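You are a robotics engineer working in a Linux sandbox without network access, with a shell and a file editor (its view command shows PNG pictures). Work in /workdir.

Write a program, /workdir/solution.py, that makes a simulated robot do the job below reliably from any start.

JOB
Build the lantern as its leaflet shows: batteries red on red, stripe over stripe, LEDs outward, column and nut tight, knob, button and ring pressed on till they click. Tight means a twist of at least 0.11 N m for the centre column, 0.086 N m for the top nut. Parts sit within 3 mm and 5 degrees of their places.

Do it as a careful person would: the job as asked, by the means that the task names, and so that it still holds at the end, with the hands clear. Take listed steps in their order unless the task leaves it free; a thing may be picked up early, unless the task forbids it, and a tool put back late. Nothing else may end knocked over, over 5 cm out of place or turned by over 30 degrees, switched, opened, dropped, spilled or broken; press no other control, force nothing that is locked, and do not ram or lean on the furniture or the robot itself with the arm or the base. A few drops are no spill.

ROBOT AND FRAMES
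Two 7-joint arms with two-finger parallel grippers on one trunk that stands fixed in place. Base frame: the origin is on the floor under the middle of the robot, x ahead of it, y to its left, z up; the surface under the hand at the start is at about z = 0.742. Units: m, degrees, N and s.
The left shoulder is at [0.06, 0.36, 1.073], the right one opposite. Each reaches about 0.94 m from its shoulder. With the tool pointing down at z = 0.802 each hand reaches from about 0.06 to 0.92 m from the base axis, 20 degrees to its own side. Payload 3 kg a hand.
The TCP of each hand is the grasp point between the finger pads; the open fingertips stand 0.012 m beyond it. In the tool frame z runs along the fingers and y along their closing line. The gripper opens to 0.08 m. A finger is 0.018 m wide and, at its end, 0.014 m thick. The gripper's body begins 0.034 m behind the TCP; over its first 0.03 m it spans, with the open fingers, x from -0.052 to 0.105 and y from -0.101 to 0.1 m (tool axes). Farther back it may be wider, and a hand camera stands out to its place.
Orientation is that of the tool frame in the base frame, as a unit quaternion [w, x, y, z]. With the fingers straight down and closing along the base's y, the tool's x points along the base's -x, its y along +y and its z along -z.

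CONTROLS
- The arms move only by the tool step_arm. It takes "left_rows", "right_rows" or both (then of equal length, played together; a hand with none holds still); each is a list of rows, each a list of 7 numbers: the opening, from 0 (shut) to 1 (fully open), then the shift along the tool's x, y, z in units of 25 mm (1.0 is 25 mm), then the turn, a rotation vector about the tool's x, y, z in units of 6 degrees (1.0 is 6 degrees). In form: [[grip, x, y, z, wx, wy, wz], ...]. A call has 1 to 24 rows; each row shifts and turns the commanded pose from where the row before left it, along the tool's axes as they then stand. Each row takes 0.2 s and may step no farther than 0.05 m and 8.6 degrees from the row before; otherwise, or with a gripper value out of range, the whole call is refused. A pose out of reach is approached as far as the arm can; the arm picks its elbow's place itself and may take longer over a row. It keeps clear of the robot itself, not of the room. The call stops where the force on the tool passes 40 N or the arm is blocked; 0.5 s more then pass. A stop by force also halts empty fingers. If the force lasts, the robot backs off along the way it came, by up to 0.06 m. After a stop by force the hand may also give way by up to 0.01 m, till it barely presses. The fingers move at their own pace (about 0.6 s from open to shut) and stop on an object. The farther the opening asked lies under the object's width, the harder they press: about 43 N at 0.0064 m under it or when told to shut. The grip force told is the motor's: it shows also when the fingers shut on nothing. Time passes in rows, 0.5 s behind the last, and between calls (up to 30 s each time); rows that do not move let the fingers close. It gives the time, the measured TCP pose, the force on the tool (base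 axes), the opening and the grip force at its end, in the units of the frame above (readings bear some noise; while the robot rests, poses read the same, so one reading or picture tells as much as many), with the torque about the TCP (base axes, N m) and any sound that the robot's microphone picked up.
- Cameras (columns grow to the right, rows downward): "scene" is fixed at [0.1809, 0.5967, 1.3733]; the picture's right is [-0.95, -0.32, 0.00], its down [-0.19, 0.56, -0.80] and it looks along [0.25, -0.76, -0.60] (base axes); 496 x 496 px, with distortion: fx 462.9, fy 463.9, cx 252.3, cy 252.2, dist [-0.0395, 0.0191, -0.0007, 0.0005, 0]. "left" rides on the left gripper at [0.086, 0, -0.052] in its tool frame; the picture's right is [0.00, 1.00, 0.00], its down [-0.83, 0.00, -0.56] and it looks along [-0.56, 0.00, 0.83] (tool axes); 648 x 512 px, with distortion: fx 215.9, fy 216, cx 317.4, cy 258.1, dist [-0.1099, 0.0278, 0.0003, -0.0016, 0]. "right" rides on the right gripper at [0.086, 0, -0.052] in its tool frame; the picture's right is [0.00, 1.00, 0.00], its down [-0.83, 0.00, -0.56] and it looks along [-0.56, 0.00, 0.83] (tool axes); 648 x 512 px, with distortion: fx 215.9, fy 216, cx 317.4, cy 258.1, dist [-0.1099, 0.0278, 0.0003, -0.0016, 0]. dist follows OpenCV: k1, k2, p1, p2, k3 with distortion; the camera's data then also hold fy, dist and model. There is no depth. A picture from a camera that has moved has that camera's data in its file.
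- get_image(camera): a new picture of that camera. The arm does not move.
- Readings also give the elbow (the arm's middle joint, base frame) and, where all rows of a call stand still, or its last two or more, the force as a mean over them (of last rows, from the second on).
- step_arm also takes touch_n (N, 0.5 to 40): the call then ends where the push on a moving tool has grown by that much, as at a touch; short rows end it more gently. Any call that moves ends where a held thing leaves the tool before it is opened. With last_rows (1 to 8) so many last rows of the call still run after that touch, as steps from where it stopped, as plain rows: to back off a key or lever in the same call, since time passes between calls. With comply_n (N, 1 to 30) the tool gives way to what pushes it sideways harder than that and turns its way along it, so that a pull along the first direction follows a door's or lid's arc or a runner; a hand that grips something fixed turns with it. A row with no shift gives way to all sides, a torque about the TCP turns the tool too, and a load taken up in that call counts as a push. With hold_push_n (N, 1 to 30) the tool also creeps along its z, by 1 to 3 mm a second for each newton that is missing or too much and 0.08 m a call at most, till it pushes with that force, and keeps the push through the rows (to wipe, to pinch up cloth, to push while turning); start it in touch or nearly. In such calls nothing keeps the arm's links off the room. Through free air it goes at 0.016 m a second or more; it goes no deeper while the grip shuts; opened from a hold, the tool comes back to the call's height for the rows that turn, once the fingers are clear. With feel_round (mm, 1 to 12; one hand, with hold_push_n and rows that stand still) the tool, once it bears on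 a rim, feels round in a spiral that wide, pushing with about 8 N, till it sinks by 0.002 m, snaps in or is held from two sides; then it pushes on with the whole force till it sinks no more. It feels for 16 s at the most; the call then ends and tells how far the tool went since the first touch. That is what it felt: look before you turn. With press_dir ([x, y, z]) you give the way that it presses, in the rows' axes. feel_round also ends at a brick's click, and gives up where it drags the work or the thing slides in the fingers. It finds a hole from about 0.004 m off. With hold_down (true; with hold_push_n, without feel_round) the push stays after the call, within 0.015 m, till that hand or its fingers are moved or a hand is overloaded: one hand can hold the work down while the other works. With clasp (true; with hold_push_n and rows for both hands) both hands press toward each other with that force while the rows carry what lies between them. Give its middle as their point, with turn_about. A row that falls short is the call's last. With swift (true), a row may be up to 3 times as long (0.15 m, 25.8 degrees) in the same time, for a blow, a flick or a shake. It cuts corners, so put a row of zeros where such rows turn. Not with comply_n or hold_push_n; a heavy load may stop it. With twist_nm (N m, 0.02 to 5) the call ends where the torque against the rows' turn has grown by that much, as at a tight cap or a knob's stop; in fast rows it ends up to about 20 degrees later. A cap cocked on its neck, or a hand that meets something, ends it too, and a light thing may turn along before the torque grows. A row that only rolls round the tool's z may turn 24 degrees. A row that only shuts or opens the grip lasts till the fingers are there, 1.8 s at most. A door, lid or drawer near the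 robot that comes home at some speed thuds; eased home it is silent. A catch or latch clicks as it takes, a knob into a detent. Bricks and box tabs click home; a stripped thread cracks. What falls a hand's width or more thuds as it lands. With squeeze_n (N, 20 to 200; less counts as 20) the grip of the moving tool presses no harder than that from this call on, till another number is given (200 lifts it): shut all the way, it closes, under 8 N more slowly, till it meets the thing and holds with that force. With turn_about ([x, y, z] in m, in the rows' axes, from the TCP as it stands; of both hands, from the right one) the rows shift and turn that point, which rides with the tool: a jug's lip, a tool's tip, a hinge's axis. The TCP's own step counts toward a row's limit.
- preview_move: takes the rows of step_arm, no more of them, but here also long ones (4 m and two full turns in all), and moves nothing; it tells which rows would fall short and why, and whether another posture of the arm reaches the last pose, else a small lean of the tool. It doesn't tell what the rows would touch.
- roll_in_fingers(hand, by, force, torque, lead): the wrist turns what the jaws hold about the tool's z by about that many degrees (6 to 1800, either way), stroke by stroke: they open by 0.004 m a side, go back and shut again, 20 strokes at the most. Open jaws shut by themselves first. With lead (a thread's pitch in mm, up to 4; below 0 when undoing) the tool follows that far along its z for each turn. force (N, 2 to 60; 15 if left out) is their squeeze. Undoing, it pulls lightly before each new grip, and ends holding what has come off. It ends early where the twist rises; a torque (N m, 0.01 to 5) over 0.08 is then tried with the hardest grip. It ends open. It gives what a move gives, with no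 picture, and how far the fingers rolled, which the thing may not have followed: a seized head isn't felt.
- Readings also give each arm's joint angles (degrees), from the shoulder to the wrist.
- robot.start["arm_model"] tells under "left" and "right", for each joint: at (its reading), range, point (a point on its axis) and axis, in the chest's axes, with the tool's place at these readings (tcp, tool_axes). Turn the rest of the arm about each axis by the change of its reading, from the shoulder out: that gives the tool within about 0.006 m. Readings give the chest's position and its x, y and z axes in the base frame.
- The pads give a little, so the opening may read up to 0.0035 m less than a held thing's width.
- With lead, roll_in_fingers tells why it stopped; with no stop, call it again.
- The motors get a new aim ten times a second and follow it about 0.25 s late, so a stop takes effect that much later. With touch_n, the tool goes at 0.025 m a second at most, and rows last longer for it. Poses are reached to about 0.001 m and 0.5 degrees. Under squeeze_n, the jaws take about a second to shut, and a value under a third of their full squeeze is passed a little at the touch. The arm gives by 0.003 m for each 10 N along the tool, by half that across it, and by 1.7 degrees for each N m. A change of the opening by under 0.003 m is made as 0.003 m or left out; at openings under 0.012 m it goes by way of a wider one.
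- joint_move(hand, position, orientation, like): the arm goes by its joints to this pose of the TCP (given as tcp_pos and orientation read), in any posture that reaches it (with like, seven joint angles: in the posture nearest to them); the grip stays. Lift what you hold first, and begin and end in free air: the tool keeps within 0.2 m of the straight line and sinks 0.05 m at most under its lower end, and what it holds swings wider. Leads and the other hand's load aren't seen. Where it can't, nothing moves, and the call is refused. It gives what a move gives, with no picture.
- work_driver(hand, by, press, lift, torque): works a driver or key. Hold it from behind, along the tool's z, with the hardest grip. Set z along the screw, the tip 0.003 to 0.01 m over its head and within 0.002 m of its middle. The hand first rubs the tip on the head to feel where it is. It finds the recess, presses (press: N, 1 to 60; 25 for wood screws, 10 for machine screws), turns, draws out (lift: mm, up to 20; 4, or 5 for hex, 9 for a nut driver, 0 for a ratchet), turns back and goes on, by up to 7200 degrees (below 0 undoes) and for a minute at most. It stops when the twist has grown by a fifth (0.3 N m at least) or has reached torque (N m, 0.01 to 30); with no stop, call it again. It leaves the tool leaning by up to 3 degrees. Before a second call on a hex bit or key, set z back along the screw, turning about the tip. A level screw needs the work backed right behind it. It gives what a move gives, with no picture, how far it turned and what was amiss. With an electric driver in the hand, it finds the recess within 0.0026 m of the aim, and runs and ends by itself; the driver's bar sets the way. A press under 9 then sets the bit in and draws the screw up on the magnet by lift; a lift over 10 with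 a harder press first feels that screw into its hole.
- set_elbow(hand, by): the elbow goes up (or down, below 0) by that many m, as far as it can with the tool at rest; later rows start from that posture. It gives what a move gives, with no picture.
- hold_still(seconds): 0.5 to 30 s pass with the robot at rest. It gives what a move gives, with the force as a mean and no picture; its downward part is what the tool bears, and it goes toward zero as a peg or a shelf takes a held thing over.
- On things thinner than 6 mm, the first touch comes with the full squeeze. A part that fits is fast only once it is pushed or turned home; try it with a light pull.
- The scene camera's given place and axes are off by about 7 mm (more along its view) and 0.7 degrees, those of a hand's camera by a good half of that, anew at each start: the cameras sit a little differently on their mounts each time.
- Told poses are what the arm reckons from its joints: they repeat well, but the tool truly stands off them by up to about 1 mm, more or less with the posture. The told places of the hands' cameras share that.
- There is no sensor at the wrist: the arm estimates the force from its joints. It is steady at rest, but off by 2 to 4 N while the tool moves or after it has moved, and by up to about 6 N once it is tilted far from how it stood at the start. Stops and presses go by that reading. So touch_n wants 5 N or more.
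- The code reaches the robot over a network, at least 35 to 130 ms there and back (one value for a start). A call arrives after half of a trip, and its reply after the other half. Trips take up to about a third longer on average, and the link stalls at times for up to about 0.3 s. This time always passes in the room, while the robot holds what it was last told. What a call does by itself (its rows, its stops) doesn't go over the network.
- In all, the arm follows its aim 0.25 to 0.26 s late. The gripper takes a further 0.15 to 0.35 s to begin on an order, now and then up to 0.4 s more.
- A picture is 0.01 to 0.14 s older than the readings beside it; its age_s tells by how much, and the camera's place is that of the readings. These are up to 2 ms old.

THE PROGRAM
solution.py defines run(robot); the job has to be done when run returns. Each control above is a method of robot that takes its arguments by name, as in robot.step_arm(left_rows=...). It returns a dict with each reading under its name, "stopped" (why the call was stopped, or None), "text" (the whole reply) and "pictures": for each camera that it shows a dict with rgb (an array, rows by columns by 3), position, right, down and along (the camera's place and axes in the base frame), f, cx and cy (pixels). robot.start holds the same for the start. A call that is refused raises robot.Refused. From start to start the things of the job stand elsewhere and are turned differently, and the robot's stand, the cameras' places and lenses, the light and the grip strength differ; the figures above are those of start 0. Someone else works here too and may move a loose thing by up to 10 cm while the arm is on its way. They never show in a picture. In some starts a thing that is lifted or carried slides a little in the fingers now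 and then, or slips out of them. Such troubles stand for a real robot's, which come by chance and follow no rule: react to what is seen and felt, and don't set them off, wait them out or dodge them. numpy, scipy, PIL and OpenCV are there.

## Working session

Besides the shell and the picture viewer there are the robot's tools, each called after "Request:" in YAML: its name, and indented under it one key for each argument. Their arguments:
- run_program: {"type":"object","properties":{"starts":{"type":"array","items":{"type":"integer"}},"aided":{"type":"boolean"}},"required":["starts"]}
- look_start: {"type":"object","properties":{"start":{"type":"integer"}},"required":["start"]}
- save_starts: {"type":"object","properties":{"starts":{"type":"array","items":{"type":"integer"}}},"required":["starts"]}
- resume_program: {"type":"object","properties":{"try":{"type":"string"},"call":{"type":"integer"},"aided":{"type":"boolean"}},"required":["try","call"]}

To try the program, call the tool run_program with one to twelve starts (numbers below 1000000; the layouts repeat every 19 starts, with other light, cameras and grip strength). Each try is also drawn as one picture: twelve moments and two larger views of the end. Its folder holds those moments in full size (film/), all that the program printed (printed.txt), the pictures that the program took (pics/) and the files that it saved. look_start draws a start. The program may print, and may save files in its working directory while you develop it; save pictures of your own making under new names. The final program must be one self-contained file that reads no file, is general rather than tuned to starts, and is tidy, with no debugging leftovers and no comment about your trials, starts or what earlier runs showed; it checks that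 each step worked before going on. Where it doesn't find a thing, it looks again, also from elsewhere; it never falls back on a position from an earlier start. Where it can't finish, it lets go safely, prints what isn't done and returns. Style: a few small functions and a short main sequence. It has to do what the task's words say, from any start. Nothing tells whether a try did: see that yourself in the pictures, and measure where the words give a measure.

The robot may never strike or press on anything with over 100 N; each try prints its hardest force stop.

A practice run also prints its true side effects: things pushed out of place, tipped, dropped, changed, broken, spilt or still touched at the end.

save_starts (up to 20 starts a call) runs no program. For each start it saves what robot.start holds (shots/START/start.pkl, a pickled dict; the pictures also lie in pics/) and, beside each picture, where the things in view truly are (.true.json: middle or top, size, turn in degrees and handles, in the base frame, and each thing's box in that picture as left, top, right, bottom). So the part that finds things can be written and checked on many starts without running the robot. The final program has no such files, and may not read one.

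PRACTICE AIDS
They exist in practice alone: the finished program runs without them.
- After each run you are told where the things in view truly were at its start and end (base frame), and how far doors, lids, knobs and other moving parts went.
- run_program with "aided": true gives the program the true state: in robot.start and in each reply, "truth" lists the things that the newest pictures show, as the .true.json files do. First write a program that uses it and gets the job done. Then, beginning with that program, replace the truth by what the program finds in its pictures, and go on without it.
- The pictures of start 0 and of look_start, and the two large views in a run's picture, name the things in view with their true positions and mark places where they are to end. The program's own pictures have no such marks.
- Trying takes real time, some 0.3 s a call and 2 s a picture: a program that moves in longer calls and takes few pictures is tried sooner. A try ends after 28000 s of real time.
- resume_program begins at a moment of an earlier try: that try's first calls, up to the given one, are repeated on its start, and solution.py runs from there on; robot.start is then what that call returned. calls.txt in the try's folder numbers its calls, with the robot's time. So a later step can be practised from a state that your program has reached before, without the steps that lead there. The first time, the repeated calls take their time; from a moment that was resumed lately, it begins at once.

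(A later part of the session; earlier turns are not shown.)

```bash
cd /workdir && cat src/a_geom.py src/c_parts.py src/d_arm.py
```

```text
import contextlib
import copy
import functools
import itertools
import time
from dataclasses import dataclass

import cv2
import numpy as np
from scipy import ndimage
from scipy.spatial.transform import Rotation

MM = 0.001


# ---------------------------------------------------------------- frames

def frame(pos=(0, 0, 0), yaw=0.0, pitch=0.0, roll=0.0):
    """A 4 x 4 pose; the turns (degrees) are about z, then the new y, then the new x."""
    T = np.eye(4)
    T[:3, :3] = Rotation.from_euler("ZYX", [yaw, pitch, roll], degrees=True).as_matrix()
    T[:3, 3] = pos
    return T


def twist(x):
    """The pose for a small shift x[:3] and a rotation vector x[3:]."""
    T = np.eye(4)
    T[:3, :3] = cv2.Rodrigues(np.array(x[3:6], float))[0]
    T[:3, 3] = x[:3]
    return T


def inv(T):
    return np.linalg.inv(T)


def apply(T, points):
    return np.asarray(points) @ T[:3, :3].T + T[:3, 3]


def moved(T, shift):
    """T, shifted along the base axes."""
    T = T.copy()
    T[:3, 3] += shift
    return T


def nudged(T, x, about=(0, 0, 0)):
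    """T, shifted by x[:3] and turned by x[3:] along the base axes, about one of its points."""
    pivot = frame(apply(T, about))
    return pivot @ twist(x) @ inv(pivot) @ T


def raised(T, height):
    return moved(T, (0, 0, height))


def yaw_of(T):
    return np.degrees(np.arctan2(T[1, 0], T[0, 0]))


def tilt_of(T):
    return np.degrees(np.arccos(np.clip(T[2, 2], -1, 1)))


def wrap(angle, period=360.0):
    return (angle + period / 2) % period - period / 2


def norm(v):
    return np.linalg.norm(v, axis=-1)

# ---------------------------------------------------------------- the things (mm, from the middle of their foot)

@dataclass
class Kind:
    looks: list             # convex pieces, each with the colour step at its outline
    body: list              # blocks (sx, sy, z0, z1, corner, x, y) that it fills
    key: tuple = None       # a flat outline and its colour step, by which it is searched
    yaws: tuple = (0,)      # turns of the key that are tried
    faces: int = 1          # turns that the key cannot tell apart
    least: float = 0.45     # the score from which it counts as found
    marks: tuple = ()       # further pieces that tell how it lies after a fall
    rest: tuple = (0, 0, 0, 0, 0, 0)    # how it lies on the table: shift (mm), yaw, pitch and roll

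    @property
    def round(self):
        return all(len(body) > 4 and body[0] == 2 * body[4] for body in self.body)

    @property
    def pieces(self):
        return self.looks + list(self.marks)

    @property
    def corners(self):
        return np.vstack([corners for corners, _ in self.pieces])

    @property
    def middle(self):
        return (self.corners.min(0) + self.corners.max(0)) / 2


def round_body(diameter, z0, z1, x=0.0, y=0.0):
    return diameter, diameter, z0, z1, diameter / 2, x, y


SOCKETS = [(31, 31), (-31, 31), (-31, -31), (31, -31)]
RACKS = {"rod rack": {"rod 1": 105, "rod 2": 63, "rod 3": 21, "rod 4": -21, "column": -67},
         "board rack": {"board 1": 63, "board 2": 21, "board 3": -21, "board 4": -63}}
SHEET = frame(pitch=-60) @ frame((0.15, 0, 0))
EYE, FRONT, UNDER = frame((0, 0, 0.0285), roll=90), frame(pitch=-90), frame(roll=180)
TORUS = np.vstack([cylinder(15 + 3 * np.cos(a), 3 * np.sin(a)) for a in np.radians(np.arange(-90, 91, 30))])

KINDS = {
    "mat": Kind([(block(666, 830, 0), -WARM)],
                [(2000, 200, 0, 900, 0, 0, -650), (200, 2000, 0, 900, 0, 450), (700, 400, 0, 10, 0, 0, 650),
                 (140, 400, 0, 55, 0, -15, 673), (700, 400, 0, 120, 0, 0, 880)],
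                (block(666, 830, 0), -WARM), least=0),
    "leaflet": Kind([(apply(SHEET, block(300, 420, 0)), LIGHT)], [(200, 420, 0, 10, 0, 100)],
                    (block(24, 420, 0, x=12), LIGHT), tuple(range(-24, 25, 2)), least=0),
    "rod rack": Kind([(block(52, 258, 0, 6), WARM)], [(52, 258, 0, 6), (24, 212, 0, 30, 0, 0, 19), round_body(7, 0, 20, 4, -111)],
                     (block(52, 258, 6), WARM), (-6, -3, 0, 3, 6), least=0.3),
    "board rack": Kind([(block(52, 162, 0, 6), WARM)], [(52, 162, 0, 6), (18, 158, 0, 19)],
                       (block(52, 162, 6), WARM), (-6, -3, 0, 3, 6), least=0.3),
    "deck": Kind([(block(99.2, 99.2, 0, 35.3, corner=15.6), GREEN), (cylinder(25.7, 35.3, 49.4), LIGHT),
                  (cylinder(4.25, 49.4), DARK), (cylinder(2.65, 35.3, 43.8, y=40), RED)]
                 + [(block(14.9, 2.45, 49.4, y=y), DARK) for y in (15, -15)]
                 + [(block(2.45, 14.9, 49.4, x=x), DARK) for x in (15, -15)]
                 + [(cylinder(3.1, 50.7, x=x, y=y), DARK) for x, y in SOCKETS],
                 [(100, 100, 0, 37, 15), round_body(52, 0, 51), round_body(6, 0, 46, 0, 40), round_body(6, 0, 46, 0, -40)]
                 + [round_body(13, 0, 52, x, y) for x, y in SOCKETS],
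                 (block(99, 99, 28, corner=15), GREEN), tuple(range(0, 90, 9)), 4, 0.3),
    "hood": Kind([(np.vstack([cylinder(54, 0, 7), cylinder(17.5, 26)]), GREEN), (cylinder(4.3, 26), DARK)],
                 [round_body(108, 0, 9), round_body(72, 0, 16), round_body(36, 0, 28)], (cylinder(54, 5), GREEN), least=0.3),
    "base": Kind([(np.vstack([block(99, 99, 0, 10.5, corner=15), block(92, 92, 19, corner=11)]), GREEN),
                  (cylinder(6.9, 15), RED), (cylinder(4.5, 15), DARK),
                  (block(12, 18, 4, x=25, y=19.3), RED), (block(12, 18, 4, x=25, y=-19.3), RED)],
                 [(100, 100, 0, 20, 15)], (block(97, 97, 12, corner=14), GREEN), tuple(range(0, 90, 9)), 4, 0.3),
    "battery": Kind([(block(65, 22, 0, 35), -BLUE), (block(13, 22, 0, 35, x=26), RED)], [(65, 22, 0, 36)],
                    (cylinder(11, 26, x=26), RED), faces=24,
                    marks=[(block(7, 5, 35.2, x=26, y=y), -WARM) for y in (5, -5)]),
    "retainer": Kind([(cylinder(25, 0, 13), LIGHT), (cylinder(7.5, 13), DARK)], [round_body(50, 0, 14)],
                     (cylinder(25, 11), LIGHT), marks=[(apply(UNDER, cylinder(21, 0)), DARK), (apply(UNDER, cylinder(7.5, -10)), DARK)]),
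    "ring": Kind([(apply(EYE, TORUS), YELLOW), (apply(EYE, cylinder(11.7, -0.1, 0.1)), -YELLOW), (cylinder(8, 0, 14.5), YELLOW)],
                 [round_body(16, 0, 15), (36, 6, 10.5, 46.5)], (cylinder(18, 5), YELLOW), faces=18,
                 rest=(0, 28.1, 10.2, 0, 0, 99.5)),
    "nut": Kind([(cylinder(14.8, 3.5, 11), GREY + DARK), (cylinder(3.6, 11), DARK)], [round_body(30, 0, 12)],
                (cylinder(14.7, 8), DARK), marks=[(apply(UNDER, cylinder(3.6, 0)), DARK)]),
    "button": Kind([(cylinder(7, 0, 13), RED)], [round_body(14, 0, 14)], (cylinder(7.5, 8), RED),
                   marks=[(apply(UNDER, cylinder(3.2, 0)), -LIGHT)]),
    "knob": Kind([(cylinder(8.2, 0, 13), DARK)], [round_body(17, 0, 14)], (cylinder(9, 8), DARK),
                 marks=[(apply(UNDER, cylinder(3.2, 0)), DARK)]),
    "globe": Kind([(cylinder(29, 0, 91), LIGHT), (cylinder(29.2, 91), RIDGE), (cylinder(26.3, 91), -RIDGE)],
                  [round_body(58, 0, 92)], (cylinder(30.5, 91), RIDGE), least=0.2),
    "board": Kind([(block(1.6, 14, 0, 70), GREY)], [(4, 15, 0, 70)],
                  marks=[(apply(FRONT, block(5, 5, 1.4, x=z)), YELLOW) for z in range(18, 59, 10)]
                  + [(apply(FRONT, block(9, 4.5, 0.8, x=5, y=y)), YELLOW) for y in (3.3, -3.3)]),
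    "rod": Kind([(cylinder(3, 0, 91), GREY)], [round_body(7, 0, 91)]),
    "column": Kind([(cylinder(3.5, 0, 53), GREY), (cylinder(8, 53, 119), GREY), (cylinder(6.5, 119, 137), GREY),
                    (cylinder(3.5, 137, 176), GREY)],
                   [round_body(8, 0, 176), round_body(18, 53, 137)]),
}
# ---------------------------------------------------------------- room to move

TABLE = 0.742


def lattice(x0, x1, y0, y1, z0, z1, step):
    """Points on the faces of a box; sizes in mm."""
    axes = [np.linspace(a, b, int(np.ceil(abs(b - a) / step)) + 1) for a, b in ((x0, x1), (y0, y1), (z0, z1))]
    points = np.stack(np.meshgrid(*axes), -1).reshape(-1, 3)
    return points[((points == [x0, y0, z0]) | (points == [x1, y1, z1])).any(1)] * MM


@functools.cache
def hand_points(opening):
    """Points on the hand's surface, in the tool's frame."""
    half = opening / 2 / MM
    finger = np.vstack([lattice(-9, 9, half, half + 14.2, -6, 12, 4), lattice(-10, 10, half, half + 21, -14, -6, 6),
                        lattice(-11, 11, half, half + 27, -34, -14, 7)])
    body = [lattice(-21, 21, -101, 101, -45, -34, 8), lattice(-32, 32, -101, 101, -95, -60, 12),
            lattice(-52, -25, -17, 17, -75, -41, 7), lattice(70, 107, -23, 23, -85, -42, 10),
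            lattice(30, 70, -12, 12, -100, -70, 12), lattice(-50, 50, -50, 50, -260, -100, 25)]
    return np.vstack([finger, finger * [1, -1, 1]] + body)


class Solid:
    """A block with rounded upright edges that a hand must keep off; sizes in mm."""

    def __init__(self, pose, sx, sy, z0, z1, corner=0.0, x=0.0, y=0.0):
        self.pose = pose @ frame(np.array([x, y, (z0 + z1) / 2]) * MM)
        self.half, self.corner = np.array([sx, sy, z1 - z0]) / 2 * MM, corner * MM
        extent = np.abs(self.pose[:3, :3]) @ self.half
        self.low, self.high = self.pose[:3, 3] - extent, self.pose[:3, 3] + extent

    def distance(self, points):
        beyond = np.abs((points - self.pose[:3, 3]) @ self.pose[:3, :3]) - self.half
        flat = beyond[:, :2] + self.corner
        side = norm(np.maximum(flat, 0)) + np.minimum(flat.max(1), 0) - self.corner
        return np.hypot(np.maximum(side, 0), np.maximum(beyond[:, 2], 0)) + np.minimum(np.maximum(side, beyond[:, 2]), 0)


def clearance(tool, points, solids, enough=0.03):
    """How near the points, which ride with the tool, come to any of the solids."""
    points = apply(tool, points)
    low, high = points.min(0), points.max(0)
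    least = enough
    for solid in solids:
        if (solid.low - least < high).all() and (solid.high + least > low).all():
            near = points[((points > solid.low - enough) & (points < solid.high + enough)).all(1)]
            least = min(least, solid.distance(near).min(initial=enough))
    return least


# ---------------------------------------------------------------- arms

def pointing(pos, yaw=0.0, lean=0.0, sway=0.0):
    """Tool pose with the fingers down; a lean takes the wrist to the camera's side, a sway to a finger's side."""
    return frame(pos, yaw, 180 - lean, sway)


def backed(tool, distance):
    return tool @ frame((0, 0, -distance))


def heading(tool):
    return np.degrees(np.arctan2(-tool[0, 1], tool[1, 1]))


def between(a, b, step=0.04, turn=8.0, spin=0.0):
    """Poses on the straight way from a to b, without a; spin is the part of the turn that is about the vertical."""
    rotation = Rotation.from_matrix(a[:3, :3].T @ (frame(yaw=-spin) @ b)[:3, :3]).as_rotvec()
    shift = b[:3, 3] - a[:3, 3]
    count = max(1, int(np.ceil(max(norm(shift) / step, (np.degrees(norm(rotation)) + abs(spin)) / turn))))
    poses = []
    for t in np.arange(1, count + 1) / count:
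        poses.append(frame(yaw=spin * t) @ a @ twist([0, 0, 0, *rotation * t]))
        poses[-1][:3, 3] = a[:3, 3] + shift * t
    return poses


class Chain:
    """An arm's joints, to tell what it reaches with ease."""

    def __init__(self, model, chest, side):
        self.rest, self.limits = np.array(model["at"]), np.array(model["range"])
        self.points, self.axes = np.array(model["point"]) + chest, np.array(model["axis"])
        self.tool = frame(np.array(model["tcp"]) + chest)
        self.tool[:3, :3] = Rotation.from_matrix(np.array(model["tool_axes"]).T).as_matrix()
        self.sign = 1 if side == "right" else -1

    def bearing(self, tool):
        offset = tool[:3, 3] - self.points[0]
        return np.degrees(np.arctan2(offset[1], offset[0]))

    def wound(self, tool):
        """The tool's heading, counted the way round that the wrist can turn."""
        middle = self.bearing(tool) + 45 * self.sign
        return middle + wrap(heading(tool) - middle)

    def forward(self, joints):
        T, points, axes = np.eye(4), [], []
        for point, axis, angle in zip(self.points, self.axes, np.radians(joints - self.rest)):
            points.append(apply(T, point))
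            axes.append(T[:3, :3] @ axis)
            turn = twist([0, 0, 0, *axis * angle])
            turn[:3, 3] = point - turn[:3, :3] @ point
            T = T @ turn
        return T @ self.tool, np.array(points), np.array(axes)

    def solve(self, tool):
        """Joint angles for a tool pose with the elbow up, or None."""
        bearing = self.bearing(tool)
        joints = np.array([self.sign * bearing, 25, 0, 105, 0, 50, self.sign * (bearing - self.wound(tool))])
        for _ in range(25):
            now, points, axes = self.forward(joints)
            error = np.r_[tool[:3, 3] - now[:3, 3], 0.3 * cv2.Rodrigues(tool[:3, :3] @ now[:3, :3].T)[0].ravel()]
            if norm(error) < 0.001:
                return joints
            J = np.vstack([np.cross(axes, now[:3, 3] - points).T, 0.3 * axes.T]) * [1, 1, 0, 1, 1, 1, 1]
            step = np.degrees(J.T @ np.linalg.solve(J @ J.T + 1e-4 * np.eye(6), error))
            joints = joints + step / max(1, np.abs(step).max() / 25)
        return None

    def swing(self, joints):
        """How far the elbow stands aside from the upright plane through shoulder and wrist."""
        points = self.forward(joints)[1]
        across = np.cross((0, 0, 1), points[5] - points[1])
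        return abs((points[3] - points[1]) @ across) / norm(across)

    def ease(self, joints):
        """Degrees left to the nearest joint limit, stretched elbow or straight wrist; below 0 if out of reach."""
        if joints is None:
            return -90.0
        return min((joints - self.limits[:, 0]).min(), (self.limits[:, 1] - joints).min(), joints[3] - 30, joints[5] + 5)

    def balls(self, joints):
        """Centres and radii of balls that wrap the elbow, the forearm and the wrist."""
        tool, points, axes = self.forward(joints)
        back, inward, wrist = -self.sign * axes[4], self.sign * axes[5], points[5]
        centres = [points[3] + 0.06 * axes[3], points[3] - 0.06 * axes[3], wrist + 0.29 * back, wrist + 0.22 * back,
                   wrist + 0.16 * back + 0.05 * inward, wrist + 0.08 * back + 0.07 * inward, wrist + 0.075 * inward, wrist,
                   points[6] - 0.08 * tool[:3, 2], points[6] - 0.125 * tool[:3, 2]]
        return np.array(centres), np.array([65, 65, 65, 62, 55, 50, 60, 60, 55, 55]) * MM

    def clearance(self, joints, solids):
        centres, radii = self.balls(joints)
        lowest = (centres[:, 2] - radii).min()
        return min([0.1] + [(solid.distance(centres) - radii).min() for solid in solids if solid.high[2] > lowest - 0.06])


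class Arm:
    def __init__(self, robot, side):
        self.robot, self.side = robot, side
        self.chain = Chain(robot.start["arm_model"][side], np.array(robot.start["chest position"]), side)
        self.home = pointing((0.42, -0.37 * self.chain.sign, 1.38))
        self.mount, self.opening, self.heard, self.dropped = CAMERA, 0.08, "", False
        self.read(robot.start)

    def read(self, reply):
        self.reply = reply
        w, x, y, z = reply[self.side + "_orientation"]
        self.pose = frame(reply[self.side + "_tcp_pos"])
        self.pose[:3, :3] = Rotation.from_quat([x, y, z, w]).as_matrix()
        self.force = np.array(reply[self.side + "_force"], float)
        self.width = reply[self.side + "_gripper_width"]
        self.joints = np.array(reply[self.side + "_joint angles"], float)
        self.heard += str(reply.get("heard", ""))
        self.dropped |= f"({self.side} hand): the held thing left" in (reply.get("stopped") or "")
        return reply

    def row(self, a, b):
        d = inv(a) @ b
        turn = Rotation.from_matrix(d[:3, :3]).as_rotvec(degrees=True)
        return [float(v) for v in (self.opening / 0.08, *d[:3, 3] / 0.025, *turn / 6)]

    def follow(self, poses, **options):
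        """Leads the tool through the poses; False if it was stopped on the way."""
        rows = [self.row(a, b) for a, b in zip([self.pose] + poses, poses)]
        for i in range(0, len(rows), 24):
            if self.read(self.robot.step_arm(**{self.side + "_rows": rows[i:i + 24]}, **options))["stopped"]:
                return False
        return True

    def leg(self, a, b, **pace):
        return between(a, b, spin=self.chain.wound(b) - self.chain.wound(a), **pace)

    def way(self, targets, **pace):
        return [pose for a, b in zip([self.pose, *targets], targets) for pose in self.leg(a, b, **pace)]

    def move(self, *targets, step=0.04, turn=8.0, **options):
        return self.follow(self.way(targets, step=step, turn=turn) + [targets[-1]] * 2, **options)

    def settle(self, goal, within=0.0003):
        """Goes to the goal and takes out what the joints fall short by."""
        for _ in range(4):
            self.move(goal, step=0.01)
            if norm((goal - self.pose)[:3, 3] * [1, 1, 0.4]) < within:
                break

    def probe(self, goal, force=6.0, step=0.002):
        """Goes slowly to the goal, unless the tool is pushed back by the force; tells if it was."""
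        return not self.follow(between(self.pose, goal, step), touch_n=force)

    def raise_elbow(self):
        """Takes out the sideways swing that the elbow gathers on long ways."""
        if self.chain.swing(self.joints) > 0.05:
            log("swing", round(self.chain.swing(self.joints), 3), self.joints, vec(self.pose))
            self.read(self.robot.set_elbow(hand=self.side, by=0.2))
            log("  now", round(self.chain.swing(self.joints), 3), self.joints, vec(self.pose), self.reply["stopped"])

    def unwind(self):
        """Brings the joints into their plain posture, with the tool where it is."""
        x, y, z, w = Rotation.from_matrix(self.pose[:3, :3]).as_quat().tolist()
        self.read(self.robot.joint_move(hand=self.side, position=self.pose[:3, 3].tolist(), orientation=[w, x, y, z],
                                        like=self.chain.solve(self.pose).tolist()))
        log("unwound", vec(self.pose), self.joints, self.reply["stopped"])

    def grip(self, opening, **options):
        self.opening = opening
        self.follow([self.pose], **options)

    def look(self):
        picture = self.robot.get_image(camera=self.side)["pictures"][self.side]
        return View(picture, self.pose, self.width, self.mount)
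```

```bash
cd /workdir && cat src/e_find.py src/e_gfall.py src/f_bench.py
```

```text
# ---------------------------------------------------------------- finding things

LOOSE = ("deck", "hood", "base", "battery 1", "battery 2", "retainer", "ring", "nut", "button", "knob", "globe")
CELL = 0.002
GRID = np.stack(np.meshgrid(np.arange(0.16, 1.14, CELL), np.arange(-0.70, 0.56, CELL), [TABLE], indexing="ij"), -1)[:, :, 0]


def sharpness(view, points):
    """How well a view shows the points: best from near and from straight above."""
    offset = view.camera[:3, 3] - points
    return (offset[..., 2] / norm(offset)) ** 3 / norm(offset) ** 2


def edge_field(views, colour, height, covers):
    """The direction of the colour's rise all over the table at a height, as the views agree on it."""
    points = GRID + [0, 0, height]
    total, weights = 0, 1e-3
    for view in views:
        seen = apply(inv(view.camera), points)
        uv = view.pixels(seen)
        weight = cv2.erode(sample(view.open_pixels(covers), uv), np.ones((5, 5))) * (seen[..., 2] > 0.02)
        weight = weight * sharpness(view, points)
        rise = np.stack(np.gradient(cv2.GaussianBlur(sample(view.layer(colour), uv), (0, 0), 0.9)), -1)
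        total = total + rise * (weight / np.sqrt((rise ** 2).sum(-1) + 3.0 ** 2))[..., None]
        weights = weights + weight
    return (total / weights[..., None]).astype(np.float32)


def outline_match(field, corners):
    """For each cell, how much of a flat outline around it lies on edges that rise inward."""
    a, b = corners[:, :2] / CELL, np.roll(corners[:, :2], -1, 0) / CELL
    half = int(np.abs(a).max()) + 2
    kernel = np.zeros((2 * half + 1, 2 * half + 1, 2), np.float32)
    for p, q in zip(a, b):
        count = int(norm(q - p) * 2) + 1
        cells = np.round(np.linspace(p, q, count + 1)[:-1]).astype(int) + half
        np.add.at(kernel, (cells[:, 0], cells[:, 1]), np.array([p[1] - q[1], q[0] - p[0]]) / count)
    return sum(cv2.filter2D(field[..., k], -1, kernel[..., k], borderType=cv2.BORDER_CONSTANT) for k in (0, 1)) / norm(b - a).sum()


def edge_support(views, masks, pieces, pose, reach):
    """The mean strength of the edges along the pieces' outlines, each piece counting alike."""
    steps = [find_edges(view, [piece], inv(view.camera) @ pose, reach, mask)[3]
             for view, mask in zip(views, masks) for piece in pieces]
    return np.mean([np.clip(s, 0, 15).sum() / max(len(s), 1) for s in steps])


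def best_views(views, pose, covers, count=2):
    def worth(view):
        shown = sample(view.open_pixels(covers), view.project(apply(pose, cylinder(25, 10)))[None]).mean()
        return shown * sharpness(view, pose[:3, 3])
    return sorted(views, key=worth)[-count:]


def search(kind, views, allowed, covers, height=0.0, tries=3):
    """The likeliest pose of a thing of this kind at a height over the allowed cells, and how well it matches there."""
    corners, colour = kind.key
    middle = frame((*corners[:, :2].mean(0), 0))
    pivot = inv(frame(np.array(kind.rest[:3]) * MM, *kind.rest[3:])) @ middle
    field = edge_field(views, colour, corners[0, 2] + height, covers)
    matches = np.array([outline_match(field, apply(frame(yaw=yaw) @ inv(middle), corners)) for yaw in kind.yaws])
    match, results = matches.max(0) * allowed, []
    for _ in range(tries):
        cell = np.unravel_index(np.argmax(match), match.shape)
        pose = frame(GRID[cell] + (0, 0, height), kind.yaws[np.argmax(matches[:, cell[0], cell[1]])]) @ inv(pivot)
        near = best_views(views, pose, covers)
        masks = [view.open_pixels(covers) for view in near]
        for reach in (4, 1.5):
            pose = max((pose @ pivot @ frame(yaw=360 * k / kind.faces) @ inv(pivot) for k in range(kind.faces)),
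                       key=lambda p: edge_support(near, masks, kind.looks, p, reach))
            pose, share = fit_standing(near, kind.looks, pose, covers, reaches=(reach + 2, 3, 2))
        results.append((np.sqrt(max(match[cell], 0)) * share, pose))
        match[norm(GRID - GRID[cell]) < 0.015] = 0
    score, pose = max(results, key=lambda result: result[0])
    return pose, score


def family(name):
    return name.rstrip(" 1234")


def kind_of(name):
    return KINDS[family(name)]


def bodies_of(name):
    return [(*body, 0, 0, 0)[:7] for body in kind_of(name).body]


def solids_of(name, pose):
    solids = [Solid(pose, *body) for body in bodies_of(name)]
    return solids + [Solid(pose @ SHEET, 304, 424, -150, 3)] * (name == "leaflet")


def covers_of(name, pose):
    if name in ("mat", "globe"):
        return []
    covers = [block(sx, sy, z0, z1, x, y, corner) for sx, sy, z0, z1, corner, x, y in bodies_of(name)]
    if name == "leaflet":
        covers = [np.vstack(covers + [kind_of(name).looks[0][0]])]
    return [apply(pose, corners) for corners in covers]


class Scene(dict):
    """The poses of the things, by name."""

    def solids(self, *without):
        return [solid for name, pose in self.items() if name not in without for solid in solids_of(name, pose)]

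    def covers(self, *without):
        return [cover for name, pose in self.items() if name not in without for cover in covers_of(name, pose)]

    def free_cells(self, *without, gap=0.004):
        """Cells of the table that the known things leave free."""
        points = GRID.reshape(-1, 3) + [0, 0, 0.003]
        free = Solid(self["mat"], 746, 970, -10, 10, y=-30).distance(points) < 0
        for solid in self.solids(*without):
            near = free & (norm(points - solid.pose[:3, 3]) < norm(solid.half) + gap)
            free[near] = solid.distance(points[near]) > gap
        return free.reshape(GRID.shape[:2])

    def find(self, name, views, allowed=None):
        """Looks for a thing all over the table and notes its pose; False if it does not show."""
        allowed = self.free_cells(name) if allowed is None else allowed
        pose, score = search(kind_of(name), views, allowed, self.covers(name))
        log("find", name, round(score, 2), vec(pose)[[0, 1, 5]])
        if score > kind_of(name).least:
            self[name] = pose
            self.update({part: pose @ frame((0, y * MM, 0.006)) for part, y in RACKS.get(name, {}).items()})
        return score > kind_of(name).least

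    def map_table(self, views_by_hand):
        """Finds everything in the hands' first pictures, and with them how each camera sits."""
        views = sum(views_by_hand, [])
        self.find("mat", views, True)
        self.find("leaflet", views, norm(GRID - self["mat"][:3, 3] - (0.13, 0, 0)) < 0.15)
        large = [name for name in LOOSE[:3] if self.find(name, views)]
        for own in views_by_hand:
            mount = calibrate(own, [(KINDS[name].looks, self[name]) for name in large])
            for view in own:
                view.mount = mount
        for name in ("leaflet", *large):
            self[name] = fit_standing(best_views(views, self[name], []), KINDS[name].looks, self[name])[0]
        for name in (*RACKS, *LOOSE[3:]):
            self.find(name, views)
# ---------------------------------------------------------------- finding things that have fallen

# A fallen thing lies on one of its sides or leans, and may be turned end for end.
FALLS = [frame(yaw=yaw, pitch=pitch, roll=roll) @ side for side in (np.eye(4), frame(pitch=90), frame(roll=90))
         for yaw in np.arange(0, 360, 7.5) for pitch, roll in ((0, 0), (11, 0), (22, 0), (36, 0), (0, 11), (0, 22), (0, 36))]
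FLIPS = [np.eye(4), frame(yaw=180), frame(pitch=180), frame(roll=180)]


def footing(solids, x, y, half=0.1):
    """Points round a spot on which a thing could rest: on the table, and on top of the solids."""
    steps = np.arange(-half, half + MM, 0.004)
    flat = np.stack(np.meshgrid(x + steps, y + steps, [0]), -1).reshape(-1, 3)
    tops = [flat[solid.distance(flat + (0, 0, solid.pose[2, 3])) < 0] + (0, 0, solid.high[2] - MM)
            for solid in solids if solid.high[2] < TABLE + 0.165]
    return np.vstack([flat + (0, 0, TABLE)] + tops)


def edge_maps(view, colour, mask):
    """For each of 16 outward directions, how well each pixel would do as a point of an outline."""
    down, right = np.gradient(cv2.GaussianBlur(view.layer(colour), (0, 0), 1.0))
    size = np.sqrt(down ** 2 + right ** 2 + 2.5 ** 2)
    maps = [np.clip(-(right * np.cos(a) + down * np.sin(a)) / size, 0, 1) ** 3 for a in np.arange(16) * np.pi / 8]
    maps = [cv2.GaussianBlur(cv2.dilate(m.astype(np.float32), np.ones((5, 5))), (0, 0), 1.0) for m in maps]
    return np.where(mask > 0, maps, np.float32(0.25))


def rough_poses(kind, views, masks, feet):
    """Poses, best first, in which the outlines roughly lie on edges while the thing rests on one of the feet."""
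    pieces = [piece for piece in kind.looks if np.ptp(piece[0], axis=0).min() > MM][:4]
    maps = [[edge_maps(view, colour, mask) for _, colour in pieces] for view, mask in zip(views, masks)]
    found = []
    for fall in FALLS:
        turned = apply(fall, kind.corners)
        pose, score = moved(fall, -turned[turned[:, 2] < turned[:, 2].min() + MM].mean(0)), 0
        for view, mask, own in zip(views, masks, maps):
            to_camera = inv(view.camera)
            centres = (view.K @ apply(to_camera, feet).T).astype(np.float32)
            for (corners, _), edges in zip(pieces, own):
                points, _, normals = outline(view, corners, to_camera @ moved(pose, feet.mean(0)), 6.0)
                way = np.round(np.arctan2(normals[:, 1:], normals[:, :1]) * 8 / np.pi).astype(int) % 16
                u, v, w = centres[:, None] + (view.K @ to_camera[:3, :3] @ apply(pose, points).T).astype(np.float32)[..., None]
                v, u = (np.clip(a / np.maximum(w, 0.01) + 0.5, 0, size - 1).astype(int) for a, size in zip((v, u), mask.shape))
                score = score + (edges[way, v, u] - 0.4).sum(0)
        found += [(score[k], moved(pose, feet[k])) for k in np.argsort(score)[-2:]]
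    return [pose for _, pose in sorted(found, key=lambda entry: -entry[0])], pieces


def distinct(kind, poses, solids, count):
    """The first poses that lie neither inside a solid nor in nearly the same room as an earlier one."""
    kept, size, middle = [], np.ptp(kind.corners, axis=0), kind.middle
    for pose in poses:
        room = np.r_[apply(pose, middle), ((pose[:3, :3] * size) @ pose[:3, :3].T).ravel() / 3]
        if len(kept) < count and all(norm(room - other) > 0.007 for other, _ in kept) and clearance(pose, middle[None], solids) > 0:
            kept.append((room, pose))
    return [pose for _, pose in kept]


def evidence(views, masks, pieces, pose):
    """By how many more of the outlines' points lie on an edge than do not, and how many there are."""
    steps = np.concatenate([find_edges(view, pieces, inv(view.camera) @ pose, 1.5, mask)[3] for view, mask in zip(views, masks)])
    return np.sum(np.clip(steps / 5, 0, 1) - 0.45), len(steps)


def fit_fallen(views, masks, pieces, middle, poses, reaches):
    """The poses near the given ones in which the outlines lie on edges, best first."""
    fitted = []
    for pose in poses:
        x, _ = fit([(view, mask, pieces, lambda x, c=inv(view.camera): c @ nudged(pose, x, middle))
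                    for view, mask in zip(views, masks)], [0.005] * 3 + [0.2] * 3, reaches)
        fitted.append(nudged(pose, x, middle))
    return sorted(fitted, key=lambda pose: -evidence(views, masks, pieces, pose)[0])


def laid_flat(kind, pose):
    """The pose in which a thing would rest on the table, on the side that is lowest."""
    down = pose[:3, np.argmax(np.abs(pose[2, :3]))]
    turn = np.cross(down * np.sign(down[2]), (0, 0, 1))
    pose = nudged(pose, [0, 0, 0, *turn / np.sinc(np.arcsin(norm(turn)) / np.pi)], kind.middle)
    return raised(pose, TABLE - apply(pose, kind.corners)[:, 2].min())


def search_fallen(kind, views, covers, solids, spot, likely):
    """The pose of a thing that lies anyhow near a spot, or near one of the likely poses, and how well it matches there."""
    masks, middle = [view.open_pixels(covers) for view in views], kind.middle

    def worth(pose):
        """A long thing does not stand on its head, and its foot stays near where it came down."""
        unlikely = 100 * (middle[2] > 0.03 and tilt_of(pose) > 125) + 100 * norm((pose - likely[0])[:2, 3])
        return evidence(views, masks, kind.pieces, pose)[0] - unlikely * (middle[2] > 0.03)

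    poses, pieces = rough_poses(kind, views, masks, footing(solids, *spot))
    poses = fit_fallen(views, masks, pieces, middle, distinct(kind, poses, solids, 25), (7, 4, 2.5))
    poses = [pose @ frame(middle) @ flip @ frame((0, 0, slide) - middle) for pose in distinct(kind, poses, solids, 5)
             for flip in FLIPS for slide in ((-0.018, -0.009, 0, 0.009, 0.018) if middle[2] > 0.06 else (0,))]
    poses = fit_fallen(views, masks, kind.pieces, middle, poses, (4, 2.5, 2))
    pose = max(poses + fit_fallen(views, masks, kind.pieces, middle, likely, (8, 5, 3, 2)), key=worth)
    if kind.round:
        pose = pose @ frame(yaw=np.degrees(np.arctan2(pose[2, 1], pose[2, 0])))
    flat = fit_standing(views, kind.pieces, laid_flat(kind, pose), covers, reaches=(3, 2, 2))[0]
    (lying, _), (leaning, count) = evidence(views, masks, kind.pieces, flat), evidence(views, masks, kind.pieces, pose)
    log("flat?", round(lying), round(leaning), count)
    return flat if lying > 0.9 * leaning else pose, leaning / max(count, 50)
# ---------------------------------------------------------------- the two arms at the table

class Trouble(Exception):
    """A step did not work."""


class Lost(Trouble):
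    """A thing is not where it should be: on its spot, or in the fingers."""

    def __init__(self, name, how, *likely):
        super().__init__(f"the {name} {how}")
        self.name, self.likely = name, likely


# Places (x, y, heading) from which the hands look at the table: first always, then only for what is missed.
SURVEY = {"left": [(0.72, 0.16, -20), (0.52, -0.05, -80), (0.50, 0.22, 0)],
          "right": [(0.50, -0.37, 0), (0.72, -0.37, 20), (0.55, -0.10, 80)]}
MORE_VIEWS = [(0.72, -0.27, 110), (0.70, 0.10, -120), (0.70, -0.42, 70), (0.68, -0.08, 100), (0.40, -0.42, 0),
              (0.40, -0.15, 0), (0.40, 0.15, 0), (0.58, 0.28, -60), (0.56, -0.44, 60)]
LOOKOUT = 1.045


@functools.cache
def body_points(name):
    return np.vstack([block(sx, sy, z, None, x, y, corner) for sx, sy, z0, z1, corner, x, y in bodies_of(name)
                      for z in np.linspace(z0, z1, int((z1 - z0) / 12) + 2)])


@dataclass
class Load:
    """The thing in a hand."""
    name: str
    pose: np.ndarray        # in the tool's frame
    width: float


class Bench:
    """The two arms, and what is known of the table and of the lantern so far."""

    def __init__(self, robot):
        self.robot = robot
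        self.arms = [Arm(robot, "left"), Arm(robot, "right")]
        self.arm, self.load = self.arms[0], None
        self.scene, self.built, self.fallen = Scene(), {"base": np.eye(4)}, set()

    def survey(self):
        """Finds all things, and how the cameras sit."""
        views = []
        for arm in self.arms[::-1]:
            arm.move(raised(arm.pose, max(0, 1.05 - arm.pose[2, 3])), arm.home)
        for arm in self.arms:
            views.append([])
            for x, y, yaw in SURVEY[arm.side]:
                arm.move(pointing((x, y, LOOKOUT), yaw, -15))
                views[-1].append(arm.look())
            arm.move(arm.home)
            mount = mount_by_fingers(views[-1][0])
            for view in views[-1]:
                view.mount = mount
        self.scene.map_table(views)
        for arm, own in zip(self.arms, views):
            arm.mount = own[0].mount
        self.look_again([name for name in (*RACKS, *LOOSE) if name not in self.scene])

    def look_again(self, missing):
        """Looks at the table from ever more sides for things that have not shown yet."""
        views = []
        for x, y, yaw in MORE_VIEWS:
            if missing:
                self.use(self.arms[int(y < 0)])
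                self.travel(pointing((x, y, LOOKOUT), yaw, -15))
                views.append(self.arm.look())
                missing = [name for name in missing if not self.scene.find(name, views)]
        if missing:
            raise Trouble(f"the {missing[0]} is nowhere to be seen")

    def look_round(self, x, y, solids):
        """Pictures of a spot from three sides, each from as near as the hand can get."""
        self.use(self.arms[int(y < 0)])
        arm, views = self.arm, []
        solids, bearing = self.obstacles(arm) + solids, arm.chain.bearing(frame((x, y, 0)))
        middle = bearing + 45 * arm.chain.sign
        for yaw in middle + np.array([-115, 0, 115]) * np.sign(middle - arm.chain.wound(arm.pose) + 0.01):
            for height, back in itertools.product((0.13, 0.17, 0.21, 0.25, 0.29), (0, 0.05, -0.05, 0.1)):
                tool = pointing(apply(frame((x, y, TABLE + height), bearing), (-back, 0, 0)), yaw)
                if self.comfort(arm, tool, arm.opening, solids) > 0.6:
                    self.travel(tool, solids)
                    views.append(arm.look())
                    break
        return views

    def look_for(self, name, *likely):
        """Finds a thing that has fallen or was moved, first round the likely poses, then ever farther from the first."""
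        spots = [apply(self.scene["mat"], (x, y, 0))[:2] for x in (-0.24, -0.08, 0.08) for y in np.arange(-0.4, 0.41, 0.16)]
        likely = [*likely, self.scene.pop(name)]
        twins = self.scene.covers(*[other for other in self.scene if family(other) != family(name)])
        for spot in [likely[0][:2, 3]] + sorted(spots, key=lambda spot: norm(spot - likely[0][:2, 3])):
            views = self.look_round(*spot, [solid for pose in likely for solid in solids_of(name, pose)])
            pose, score = search_fallen(kind_of(name), views, twins, self.scene.solids(), spot, likely) if views[1:] else (None, 0)
            log("look for", name, spot, len(views), round(score, 2), views[1:] and (vec(pose), apply(pose, kind_of(name).middle) * 1000, round(tilt_of(pose))))
            if score > 0.2:
                self.scene[name] = pose
                self.fallen.add(name)
                return
        raise Trouble(f"the {name} is nowhere to be seen")

    def set_lantern(self, pose):
        for name, place in self.built.items():
            self.scene[name] = pose @ place

    def use(self, arm):
        """Makes an arm the working one, with the other out of its way and its own shoulder not twisted round."""
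        if arm is not self.arm:
            self.park()
        self.arm = arm
        if abs(arm.joints[2]) > 80:
            self.travel(pointing((0.62, -0.33 * arm.chain.sign, 1.12)))
            with contextlib.suppress(self.robot.Refused):
                arm.unwind()

    def park(self):
        if norm(self.arm.pose[:3, 3] - self.arm.home[:3, 3]) > 0.01:
            self.travel(self.arm.home)

    def other(self, arm):
        return self.arms[arm is self.arms[0]]

    def obstacles(self, arm, *without):
        return [Solid(self.other(arm).home, 230, 230, -450, 20, 100)] + self.scene.solids(*without)

    def check_load(self):
        arm, load = self.arm, self.load
        if load and (arm.dropped or arm.width < max(load.width - 0.004, 0.00035)):
            self.load, last = None, arm.pose @ load.pose
            log("LOST", load.name, vec(arm.pose), arm.width, arm.reply["t"])
            arm.opening = min(load.width + 0.004, 0.08)
            arm.move(backed(arm.pose, 0.03), step=0.01)
            raise Lost(load.name, "slipped out of the fingers", frame((*last[:2, 3], TABLE + 0.006), yaw_of(last)))

    def move(self, *targets, **pace):
        arrived = self.arm.move(*targets, **pace)
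        self.check_load()
        if not arrived:
            raise Trouble("the arm was stopped on its way")

    def ways(self, goal):
        """Ways to the goal, lowest first: up, across and down, also with a swerve away from the side wall."""
        start = self.arm.pose
        lowest = min(max(start[2, 3], goal[2, 3]), min(start[2, 3], goal[2, 3]) + 0.1)
        for height in lowest + np.r_[0:0.3:0.02, -0.02:-0.11:-0.02]:
            ends = [raised(end, max(0, height - end[2, 3])) for end in (start, goal)]
            yield ends
            if min(start[1, 3], goal[1, 3]) < -0.38:
                yield [ends[0]] + [moved(end, (0, max(0, -0.38 - end[1, 3]), 0)) for end in ends] + [ends[1]]

    def arm_follows(self, stops, solids):
        """Whether the joints can lead the tool through the stops, with the arm clear of everything."""
        chain, joints = self.arm.chain, self.arm.joints
        ease, room = min(chain.ease(joints) - 3, -15), min(chain.clearance(joints, solids) - 0.003, 0.003)
        for pose in self.arm.way(stops):
            joints = chain.solve(pose)
            if chain.ease(joints) < ease or chain.clearance(joints, solids) < room:
                log("arm cannot follow", vec(pose), joints)
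                return False
        return True

    def travel(self, goal, solids=None, gap=0.015):
        """Takes the working hand to the goal over the lowest clear way."""
        arm, carried = self.arm, [self.load] * bool(self.load)
        points = np.vstack([hand_points(round(max(arm.opening, arm.width), 3))]
                           + [apply(load.pose, body_points(load.name)) for load in carried])
        solids = solids or self.obstacles(arm, *[load.name for load in carried])
        gap = min([gap] + [clearance(raised(end, 0.3), points, solids[1:]) - 0.002 for end in (arm.pose, goal)])
        for stops in self.ways(goal):
            across = [stops[0]] + [pose for a, b in zip(stops, stops[1:]) for pose in arm.leg(a, b, step=0.015, turn=6)]
            if all(clearance(pose, points, solids[1:]) >= gap for pose in across) and self.arm_follows(stops + [goal], solids):
                self.move(*stops, step=0.025 if carried else 0.04)
                arm.raise_elbow()
                return self.move(goal)
        raise Trouble("there is no clear way for the arm")

    def comfort(self, arm, tool, opening, solids):
        """1 or more where the hand has room and the arm is at ease, below 0 where it cannot go."""
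        points = hand_points(round(opening, 3))
        if norm(tool[:3, 3] - arm.chain.points[0]) > 0.95 or tool[2, 2] > -0.45 or apply(tool, points)[:, 2].min() < TABLE - MM:
            return -9.0
        room = min(clearance(pose, points, solids) for pose in (tool, backed(tool, 0.03)))
        if room < 0:
            return -1 + room
        postures = [arm.chain.solve(raised(tool, up)) for up in (0, 0.08)]
        ease = min(map(arm.chain.ease, postures))
        if ease > 0:
            room = min(room, arm.chain.clearance(postures[0], solids) / 2)
        natural = 1 - abs(arm.chain.wound(tool) - arm.chain.bearing(tool)) / 180 - 30 * max(0, arm.chain.sign * tool[1, 3] - 0.17)
        return min(room / 0.008, ease / 20, 1) + 0.1 * min(room / 0.03, 1) + 0.1 * min(ease / 45, 1) + 0.1 * natural
```

```bash
cd /workdir && cat src/g_grips.py
```

```text
# ---------------------------------------------------------------- grips, and plans for them

ROUND = tuple(range(0, 360, 15))
FINGERTIPS, PALM = 0.0123, -0.0347      # along the tool's z


@dataclass
class Grip:
    pose: np.ndarray        # of the tool, in the part's frame
    width: float            # between the pads
    opening: float          # on the way to it


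def grips(width, wider, heights, headings=(0,), lean=0):
    """Grips across a part's axis; sizes in mm."""
    return [Grip(pointing((0, 0, height * MM), yaw, lean), width * MM, min(width + wider, 80) * MM)
            for height in heights for yaw in headings]


@dataclass
class Part:
    """How a kind of part is handled; sizes in mm."""
    placing: list           # grips with which it is put in
    pinches: list           # grips that, at any lean, serve to move it over the table
    rim: float              # how far over its seat it stops if it misses
    over: float             # how far over its seat it is lined up
    spins: tuple = tuple(frame(yaw=yaw) for yaw in ROUND)    # turns that leave it the same
    passing: tuple = ()     # grips with which it is picked up lying and passed to the other hand
    free: float = 12        # how much wider the fingers are opened to let it go
    stop: float = 0         # how far over its seat the hand's way ends
    squeeze: float = 200


ALONG, ACROSS, FIXED = (90, -90), (0, 180), (np.eye(4),)
RIMS = [Grip(frame(yaw=yaw) @ pointing((0.0447, 0, 0.0255), turn), 0.002, 0.018) for yaw in ROUND[::6] for turn in ALONG]
ENDS = [Grip(frame((0, 0, 0.035), roll=roll), 0.0695, 0.08) for roll in ALONG]
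PARTS = {
    "base": Part([], RIMS, 0, 30, FIXED),
    "battery": Part(grips(64.8, 15, [30], ALONG), grips(64.8, 15, [17.5, 30], ALONG) + grips(21.5, 14, [17.5, 30], ACROSS),
                    11, 50, FIXED, free=15),
    "deck": Part(grips(50.7, 20, [50], ALONG), grips(50.7, 20, [50], ALONG + ACROSS), 25, 60, FIXED, free=16),
    "button": Part(grips(12.9, 16, [17]), grips(12.9, 12, [7, 17], ROUND), 10, 45, free=6, stop=1.2),
    "knob": Part(grips(15.8, 16, [17]), grips(15.8, 12, [7, 17], ROUND), 10, 45, free=5, stop=1.2),
    "board": Part(grips(1.2, 19, [64], ALONG), grips(13.5, 10, [9, 25, 45, 61], ACROSS) + grips(1.2, 12, [9, 35, 62], ALONG) + ENDS,
                  10.5, 40, FIXED, grips(13.5, 10, [30, 20], ACROSS, 90)),
    "column": Part(grips(7.6, 16, [160]), grips(7, 12, [15, 40, 160], ROUND) + grips(15.6, 10, [65, 85, 105], ROUND),
                   54, 125, passing=grips(15.6, 10, [90, 105, 70], ROUND, 90), stop=5),
    "retainer": Part(grips(48.6, 21, [19]), grips(48.6, 16, [6.5, 19], ROUND), 70, 90, stop=15.3),
    "globe": Part(grips(57.6, 22, [91]), grips(57.6, 20, [45, 70, 91], ROUND), 138, 158, free=16, stop=11.3, squeeze=20),
    "rod": Part(grips(5.6, 16, [85]), grips(5.6, 10, [9, 27, 45, 64, 82], ROUND), 16, 50,
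                Part.spins + tuple(frame((0, 0, 0.091), yaw, 180) for yaw in ROUND), grips(5.6, 10, [45, 33], ROUND, 90), free=10),
    "hood": Part(grips(34.4, 21, [30]), grips(34.4, 21, [30], ROUND), 53, 70, free=15),
    "nut": Part(grips(29, 16, [16]), grips(29, 14, [7, 16], ROUND), 24, 50, stop=7),
    "ring": Part(grips(5.6, 18, [40], ACROSS), grips(15.6, 10, [2], ALONG) + grips(35, 12, [28.5], ALONG) + grips(5.6, 12, [43], ACROSS),
                 9, 40, FIXED, grips(15.6, 10, [2], ALONG, 90), stop=1.5),
}


def part_of(name):
    return PARTS[family(name)]


def lowest(pose, points):
    return apply(pose, points)[:, 2].min()


def above_table(pose, candidates):
    """Those grips on a thing that come from above, raised till the fingertips clear the table."""
    for grip in candidates:
        tool, points = pose @ grip.pose, hand_points(round(grip.opening, 3))
        if tool[2, 2] < -0.69 and abs(tool[2, 1]) < 0.35:
            lift = max(0, TABLE - lowest(tool, points[points[:, 2] > 0]))
            on_pad = -lift * tool[2, :3]
            if abs(on_pad[0]) < 0.0075 and on_pad[2] < 0.012 and lowest(raised(tool, lift), points[points[:, 2] < -0.03]) > TABLE + 0.003:
                yield Grip(inv(pose) @ raised(tool, lift), grip.width, grip.opening)


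def leaning_grips(name, pose):
    """All grips that serve to move a thing, however it lies."""
    own = solids_of(name, np.eye(4))
    for lean in ROUND[:1 if name == "base" else None]:
        for grip in above_table(pose, [Grip(g.pose @ frame(pitch=-lean), g.width, g.opening) for g in part_of(name).pinches]):
            if lean == 0 or clearance(grip.pose, hand_points(round(grip.opening, 3)), own) > 0.002:
                yield grip


@dataclass
class Plan:
    worth: float = -1.0     # about 1 if it is easy, below 0 if it cannot be done
    name: str = None
    arm: Arm = None
    grip: Grip = None
    spin: np.ndarray = None     # the turn that the thing is taken to have
    target: int = 0
    second: Grip = None     # the other hand's grip, if it is passed on


def best(plans):
    return max(plans, key=lambda plan: plan.worth, default=Plan())


def placings(bench, arm, name, targets, snug):
    """How easy it is to hold a thing at the easiest of the targets, with each grip; snug are the things that it fits into."""
    part, solids = part_of(name), bench.obstacles(arm, name, *snug)
    return [(*max((bench.comfort(arm, target @ grip.pose, grip.width + part.free * MM, solids), k) for k, target in enumerate(targets)), grip)
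            for grip in part.placing]


def plan_direct(bench, name, targets, snug, without=()):
    """The best way for one hand to bring a thing to one of the targets."""
    plans, pose = [], bench.scene[name]
    for arm in bench.arms:
        solids = bench.obstacles(arm, name, *without, *snug[:99 * (norm((pose - targets[0])[:3, 3]) < 0.015)])
        for put, k, grip in placings(bench, arm, name, targets, snug):
            for spin in part_of(name).spins:
                pick = bench.comfort(arm, pose @ spin @ grip.pose, grip.opening, solids) if put > 0 and tilt_of(pose @ spin) < 30 else -1
                plans.append(Plan(min(pick, put) + 0.1 * max(pick, put) + 0.03 * (arm is bench.arm), name, arm, grip, spin, k))
    return best(plans)


def plan_passing(bench, name, targets, snug):
    """The best way for one hand to pick up a lying thing and for the other to bring it to one of the targets."""
    plans, part = [], part_of(name)
    for arm in bench.arms:
        put, k, second = max(placings(bench, bench.other(arm), name, targets, snug), key=lambda option: option[0])
        solids = bench.obstacles(arm, name)
        for spin in part.spins[::len(ROUND)]:
            pose = bench.scene[name] @ spin
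            for grip in above_table(pose, part.passing):
                pick = bench.comfort(arm, pose @ grip.pose, grip.opening, solids) - 3 * abs((pose @ grip.pose)[2, 1])
                plans.append(Plan(min(pick, put) - 10 * abs((grip.pose - part.passing[0].pose)[2, 3]), name, arm, grip, spin, k, second))
    return best(plans)


def setting_down(name, hold):
    """What is missing at best if a held thing is to come down as it should lie, and the tool's pose for that, over the origin."""
    kind, points, options = kind_of(name), hand_points(0.04), []
    for lean in range(-60, 61, 5):
        tool = pointing((0, 0, 0), 0, lean)
        thing = lowest(tool @ hold, kind.corners)
        floor = min(thing, lowest(tool, points[points[:, 2] > 0]))
        if lowest(tool, points[points[:, 2] < -0.03]) > floor + 0.004:
            miss = abs(tilt_of(tool @ hold) - 90 * bool(part_of(name).passing)) + 2 * (thing - floor) / MM
            options.append((miss + abs(lean) / 10, moved(tool, (*-apply(tool @ hold, kind.middle)[:2], TABLE - floor))))
    return min(options, key=lambda option: option[0])


def plan_shift(bench, name, without=()):
    """The best way to pick a thing up so as to set it down elsewhere, turned toward the way it should lie."""
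    plans, pose = [], bench.scene[name]
    solids = [bench.obstacles(arm, name, *without) for arm in bench.arms]
    for grip in leaning_grips(name, pose):
        tool = pose @ grip.pose
        for arm, near in zip(bench.arms, solids):
            pick = bench.comfort(arm, tool, grip.opening, near)
            if pick > 0.1:
                cost = setting_down(name, inv(grip.pose))[0] / 100 + 2 * abs(tool[2, 1]) + 3 * norm(grip.pose[:3, 3] - kind_of(name).middle)
                plans.append(Plan(3 + min(pick, 0.6) + 0.1 * pick - cost + tool[2, 2] ** 2 / 5, name, arm, grip, np.eye(4)))
    return best(plans)


def push_ways(bench, name):
    """Shifts along which a thing slides freely to where it has more room, best first."""
    pose, kind, others, ways = bench.scene[name], kind_of(name), bench.scene.solids(name), []
    body, along = apply(pose, body_points(name)), pose[:3, np.argmax(np.ptp(kind.corners, axis=0))]
    for angle, length in itertools.product(ROUND[::6 if np.ptp(kind.corners) > 0.06 else 2], (0.03, 0.06, 0.09, 0.12)):
        shift = frame(yaw=angle + np.degrees(np.arctan2(along[1], along[0])))[:3, 0] * length
        rooms = [clearance(frame(part * shift), body, others, 0.03) for part in np.linspace(0, 1, 9)]
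        if min(rooms) > min(rooms[0], 0.002) - 0.003 and Solid(bench.scene["mat"], 640, 800, -10, 300).distance(body + shift).max() < 0:
            around = clearance(frame(shift + (0, 0, 0.04)), apply(pose, [kind.middle]), others, 0.11)
            ways.append((rooms[-1] + around - length / 10, shift))
    return [shift for _, shift in sorted(ways, key=lambda way: -way[0])]


def pushers(name, pose, way):
    """Tool poses with the shut fingertips just behind a thing that is to be pushed along a way, and how good each is."""
    points, own, body = hand_points(0.0), solids_of(name, pose), apply(pose, kind_of(name).corners)
    across, floor = np.cross(way, (0, 0, 1)), max(TABLE, body[:, 2].min())
    for turn, lean, sway in itertools.product(ROUND[::2], (0, 15, -15, 30, -30, 45, -45), (0, 18, -18)):
        tool = pointing((0, 0, 0), turn + np.degrees(np.arctan2(way[1], way[0])), lean, sway)
        tips = apply(tool, points[points[:, 2] > 0])
        low = tips[tips[:, 2] < tips[:, 2].min() + max(MM, (body[:, 2].max() - floor) / 2)]
        spare, reach = np.ptp(low @ across) / 2, (np.ptp(body @ way) + np.ptp(low @ way)) / 2
        for aside in (0, spare, -spare):
            spot = apply(pose, kind_of(name).middle) - low.mean(0) - reach * way + aside * across
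            start = moved(tool, (*spot[:2], floor - tips[:, 2].min()))
            while clearance(start, points, own) < 0.003:
                start = moved(start, -0.003 * way)
            yield start, 60 * min(spare - abs(aside), 0.007) - abs(lean) / 200 - abs(np.sin(np.radians(2 * turn))) / 4


def plan_push(bench, name):
    """The best way to push a thing into the open: the arm, the tool's first pose and its shift."""
    others, points = bench.scene.solids(name), hand_points(0.0)

    @functools.cache
    def starts(*way):
        return [(tool, good) for tool, good in pushers(name, bench.scene[name], np.array(way)) if clearance(tool, points, others, 0.003) > MM]

    for shift in push_ways(bench, name):
        stages = np.linspace(0, 1, 5)[:, None] * shift
        options = [(good + 100 * room, tool) for tool, good in starts(*(shift / norm(shift)).round(6))
                   if (room := min(clearance(moved(tool, stage), points, others, 0.005) for stage in stages)) > MM]
        for (_, tool), arm in itertools.product(sorted(options, key=lambda option: -option[0])[:60], bench.arms):
            if all(bench.comfort(arm, moved(tool, stage), 0, bench.obstacles(arm, name)) > 0.15 for stage in stages[::2]):
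                return arm, tool, shift
    return None, None, None


def gaps(solids, spots):
    return np.min([solid.distance(spots + (0, 0, height)) - height / 3 for solid in solids for height in (0, 0.1)], axis=0)


def free_spot(bench, name, arm):
    """The freest spot on the table: for the base between the arms and well off the racks, for a part in easy reach of the arm."""
    scene = bench.scene
    spots = np.vstack([GRID[::10, ::10].reshape(-1, 3), scene[name][:3, 3]])
    spots = spots[Solid(scene["mat"], 540, 680, -10, 10).distance(spots) < 0]
    worth = np.minimum(gaps(scene.solids(name), spots), 0.11) - 0.01 * norm(spots - scene[name][:3, 3])
    reach, other = (norm((spots - hand.chain.points[0])[:, :2]) for hand in (arm, bench.other(arm)))
    if name == "base":
        worth = np.minimum(worth, 0.085) + np.minimum(gaps(scene.solids(*LOOSE), spots), 0.15) / 4 - 0.05 * np.abs(spots[:, 1])
        easy = (np.maximum(reach, other) < 0.72) & (np.abs(spots[:, 1]) < 0.15) & (spots[:, 0] > max(0.37, scene["mat"][0, 3] - 0.22))
    else:
        easy = (reach > 0.48) & (reach < 0.68) & (np.abs(spots[:, 1] - arm.home[1, 3] / 2) < 0.2)
    return spots[np.argmax(worth - ~easy)]
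```

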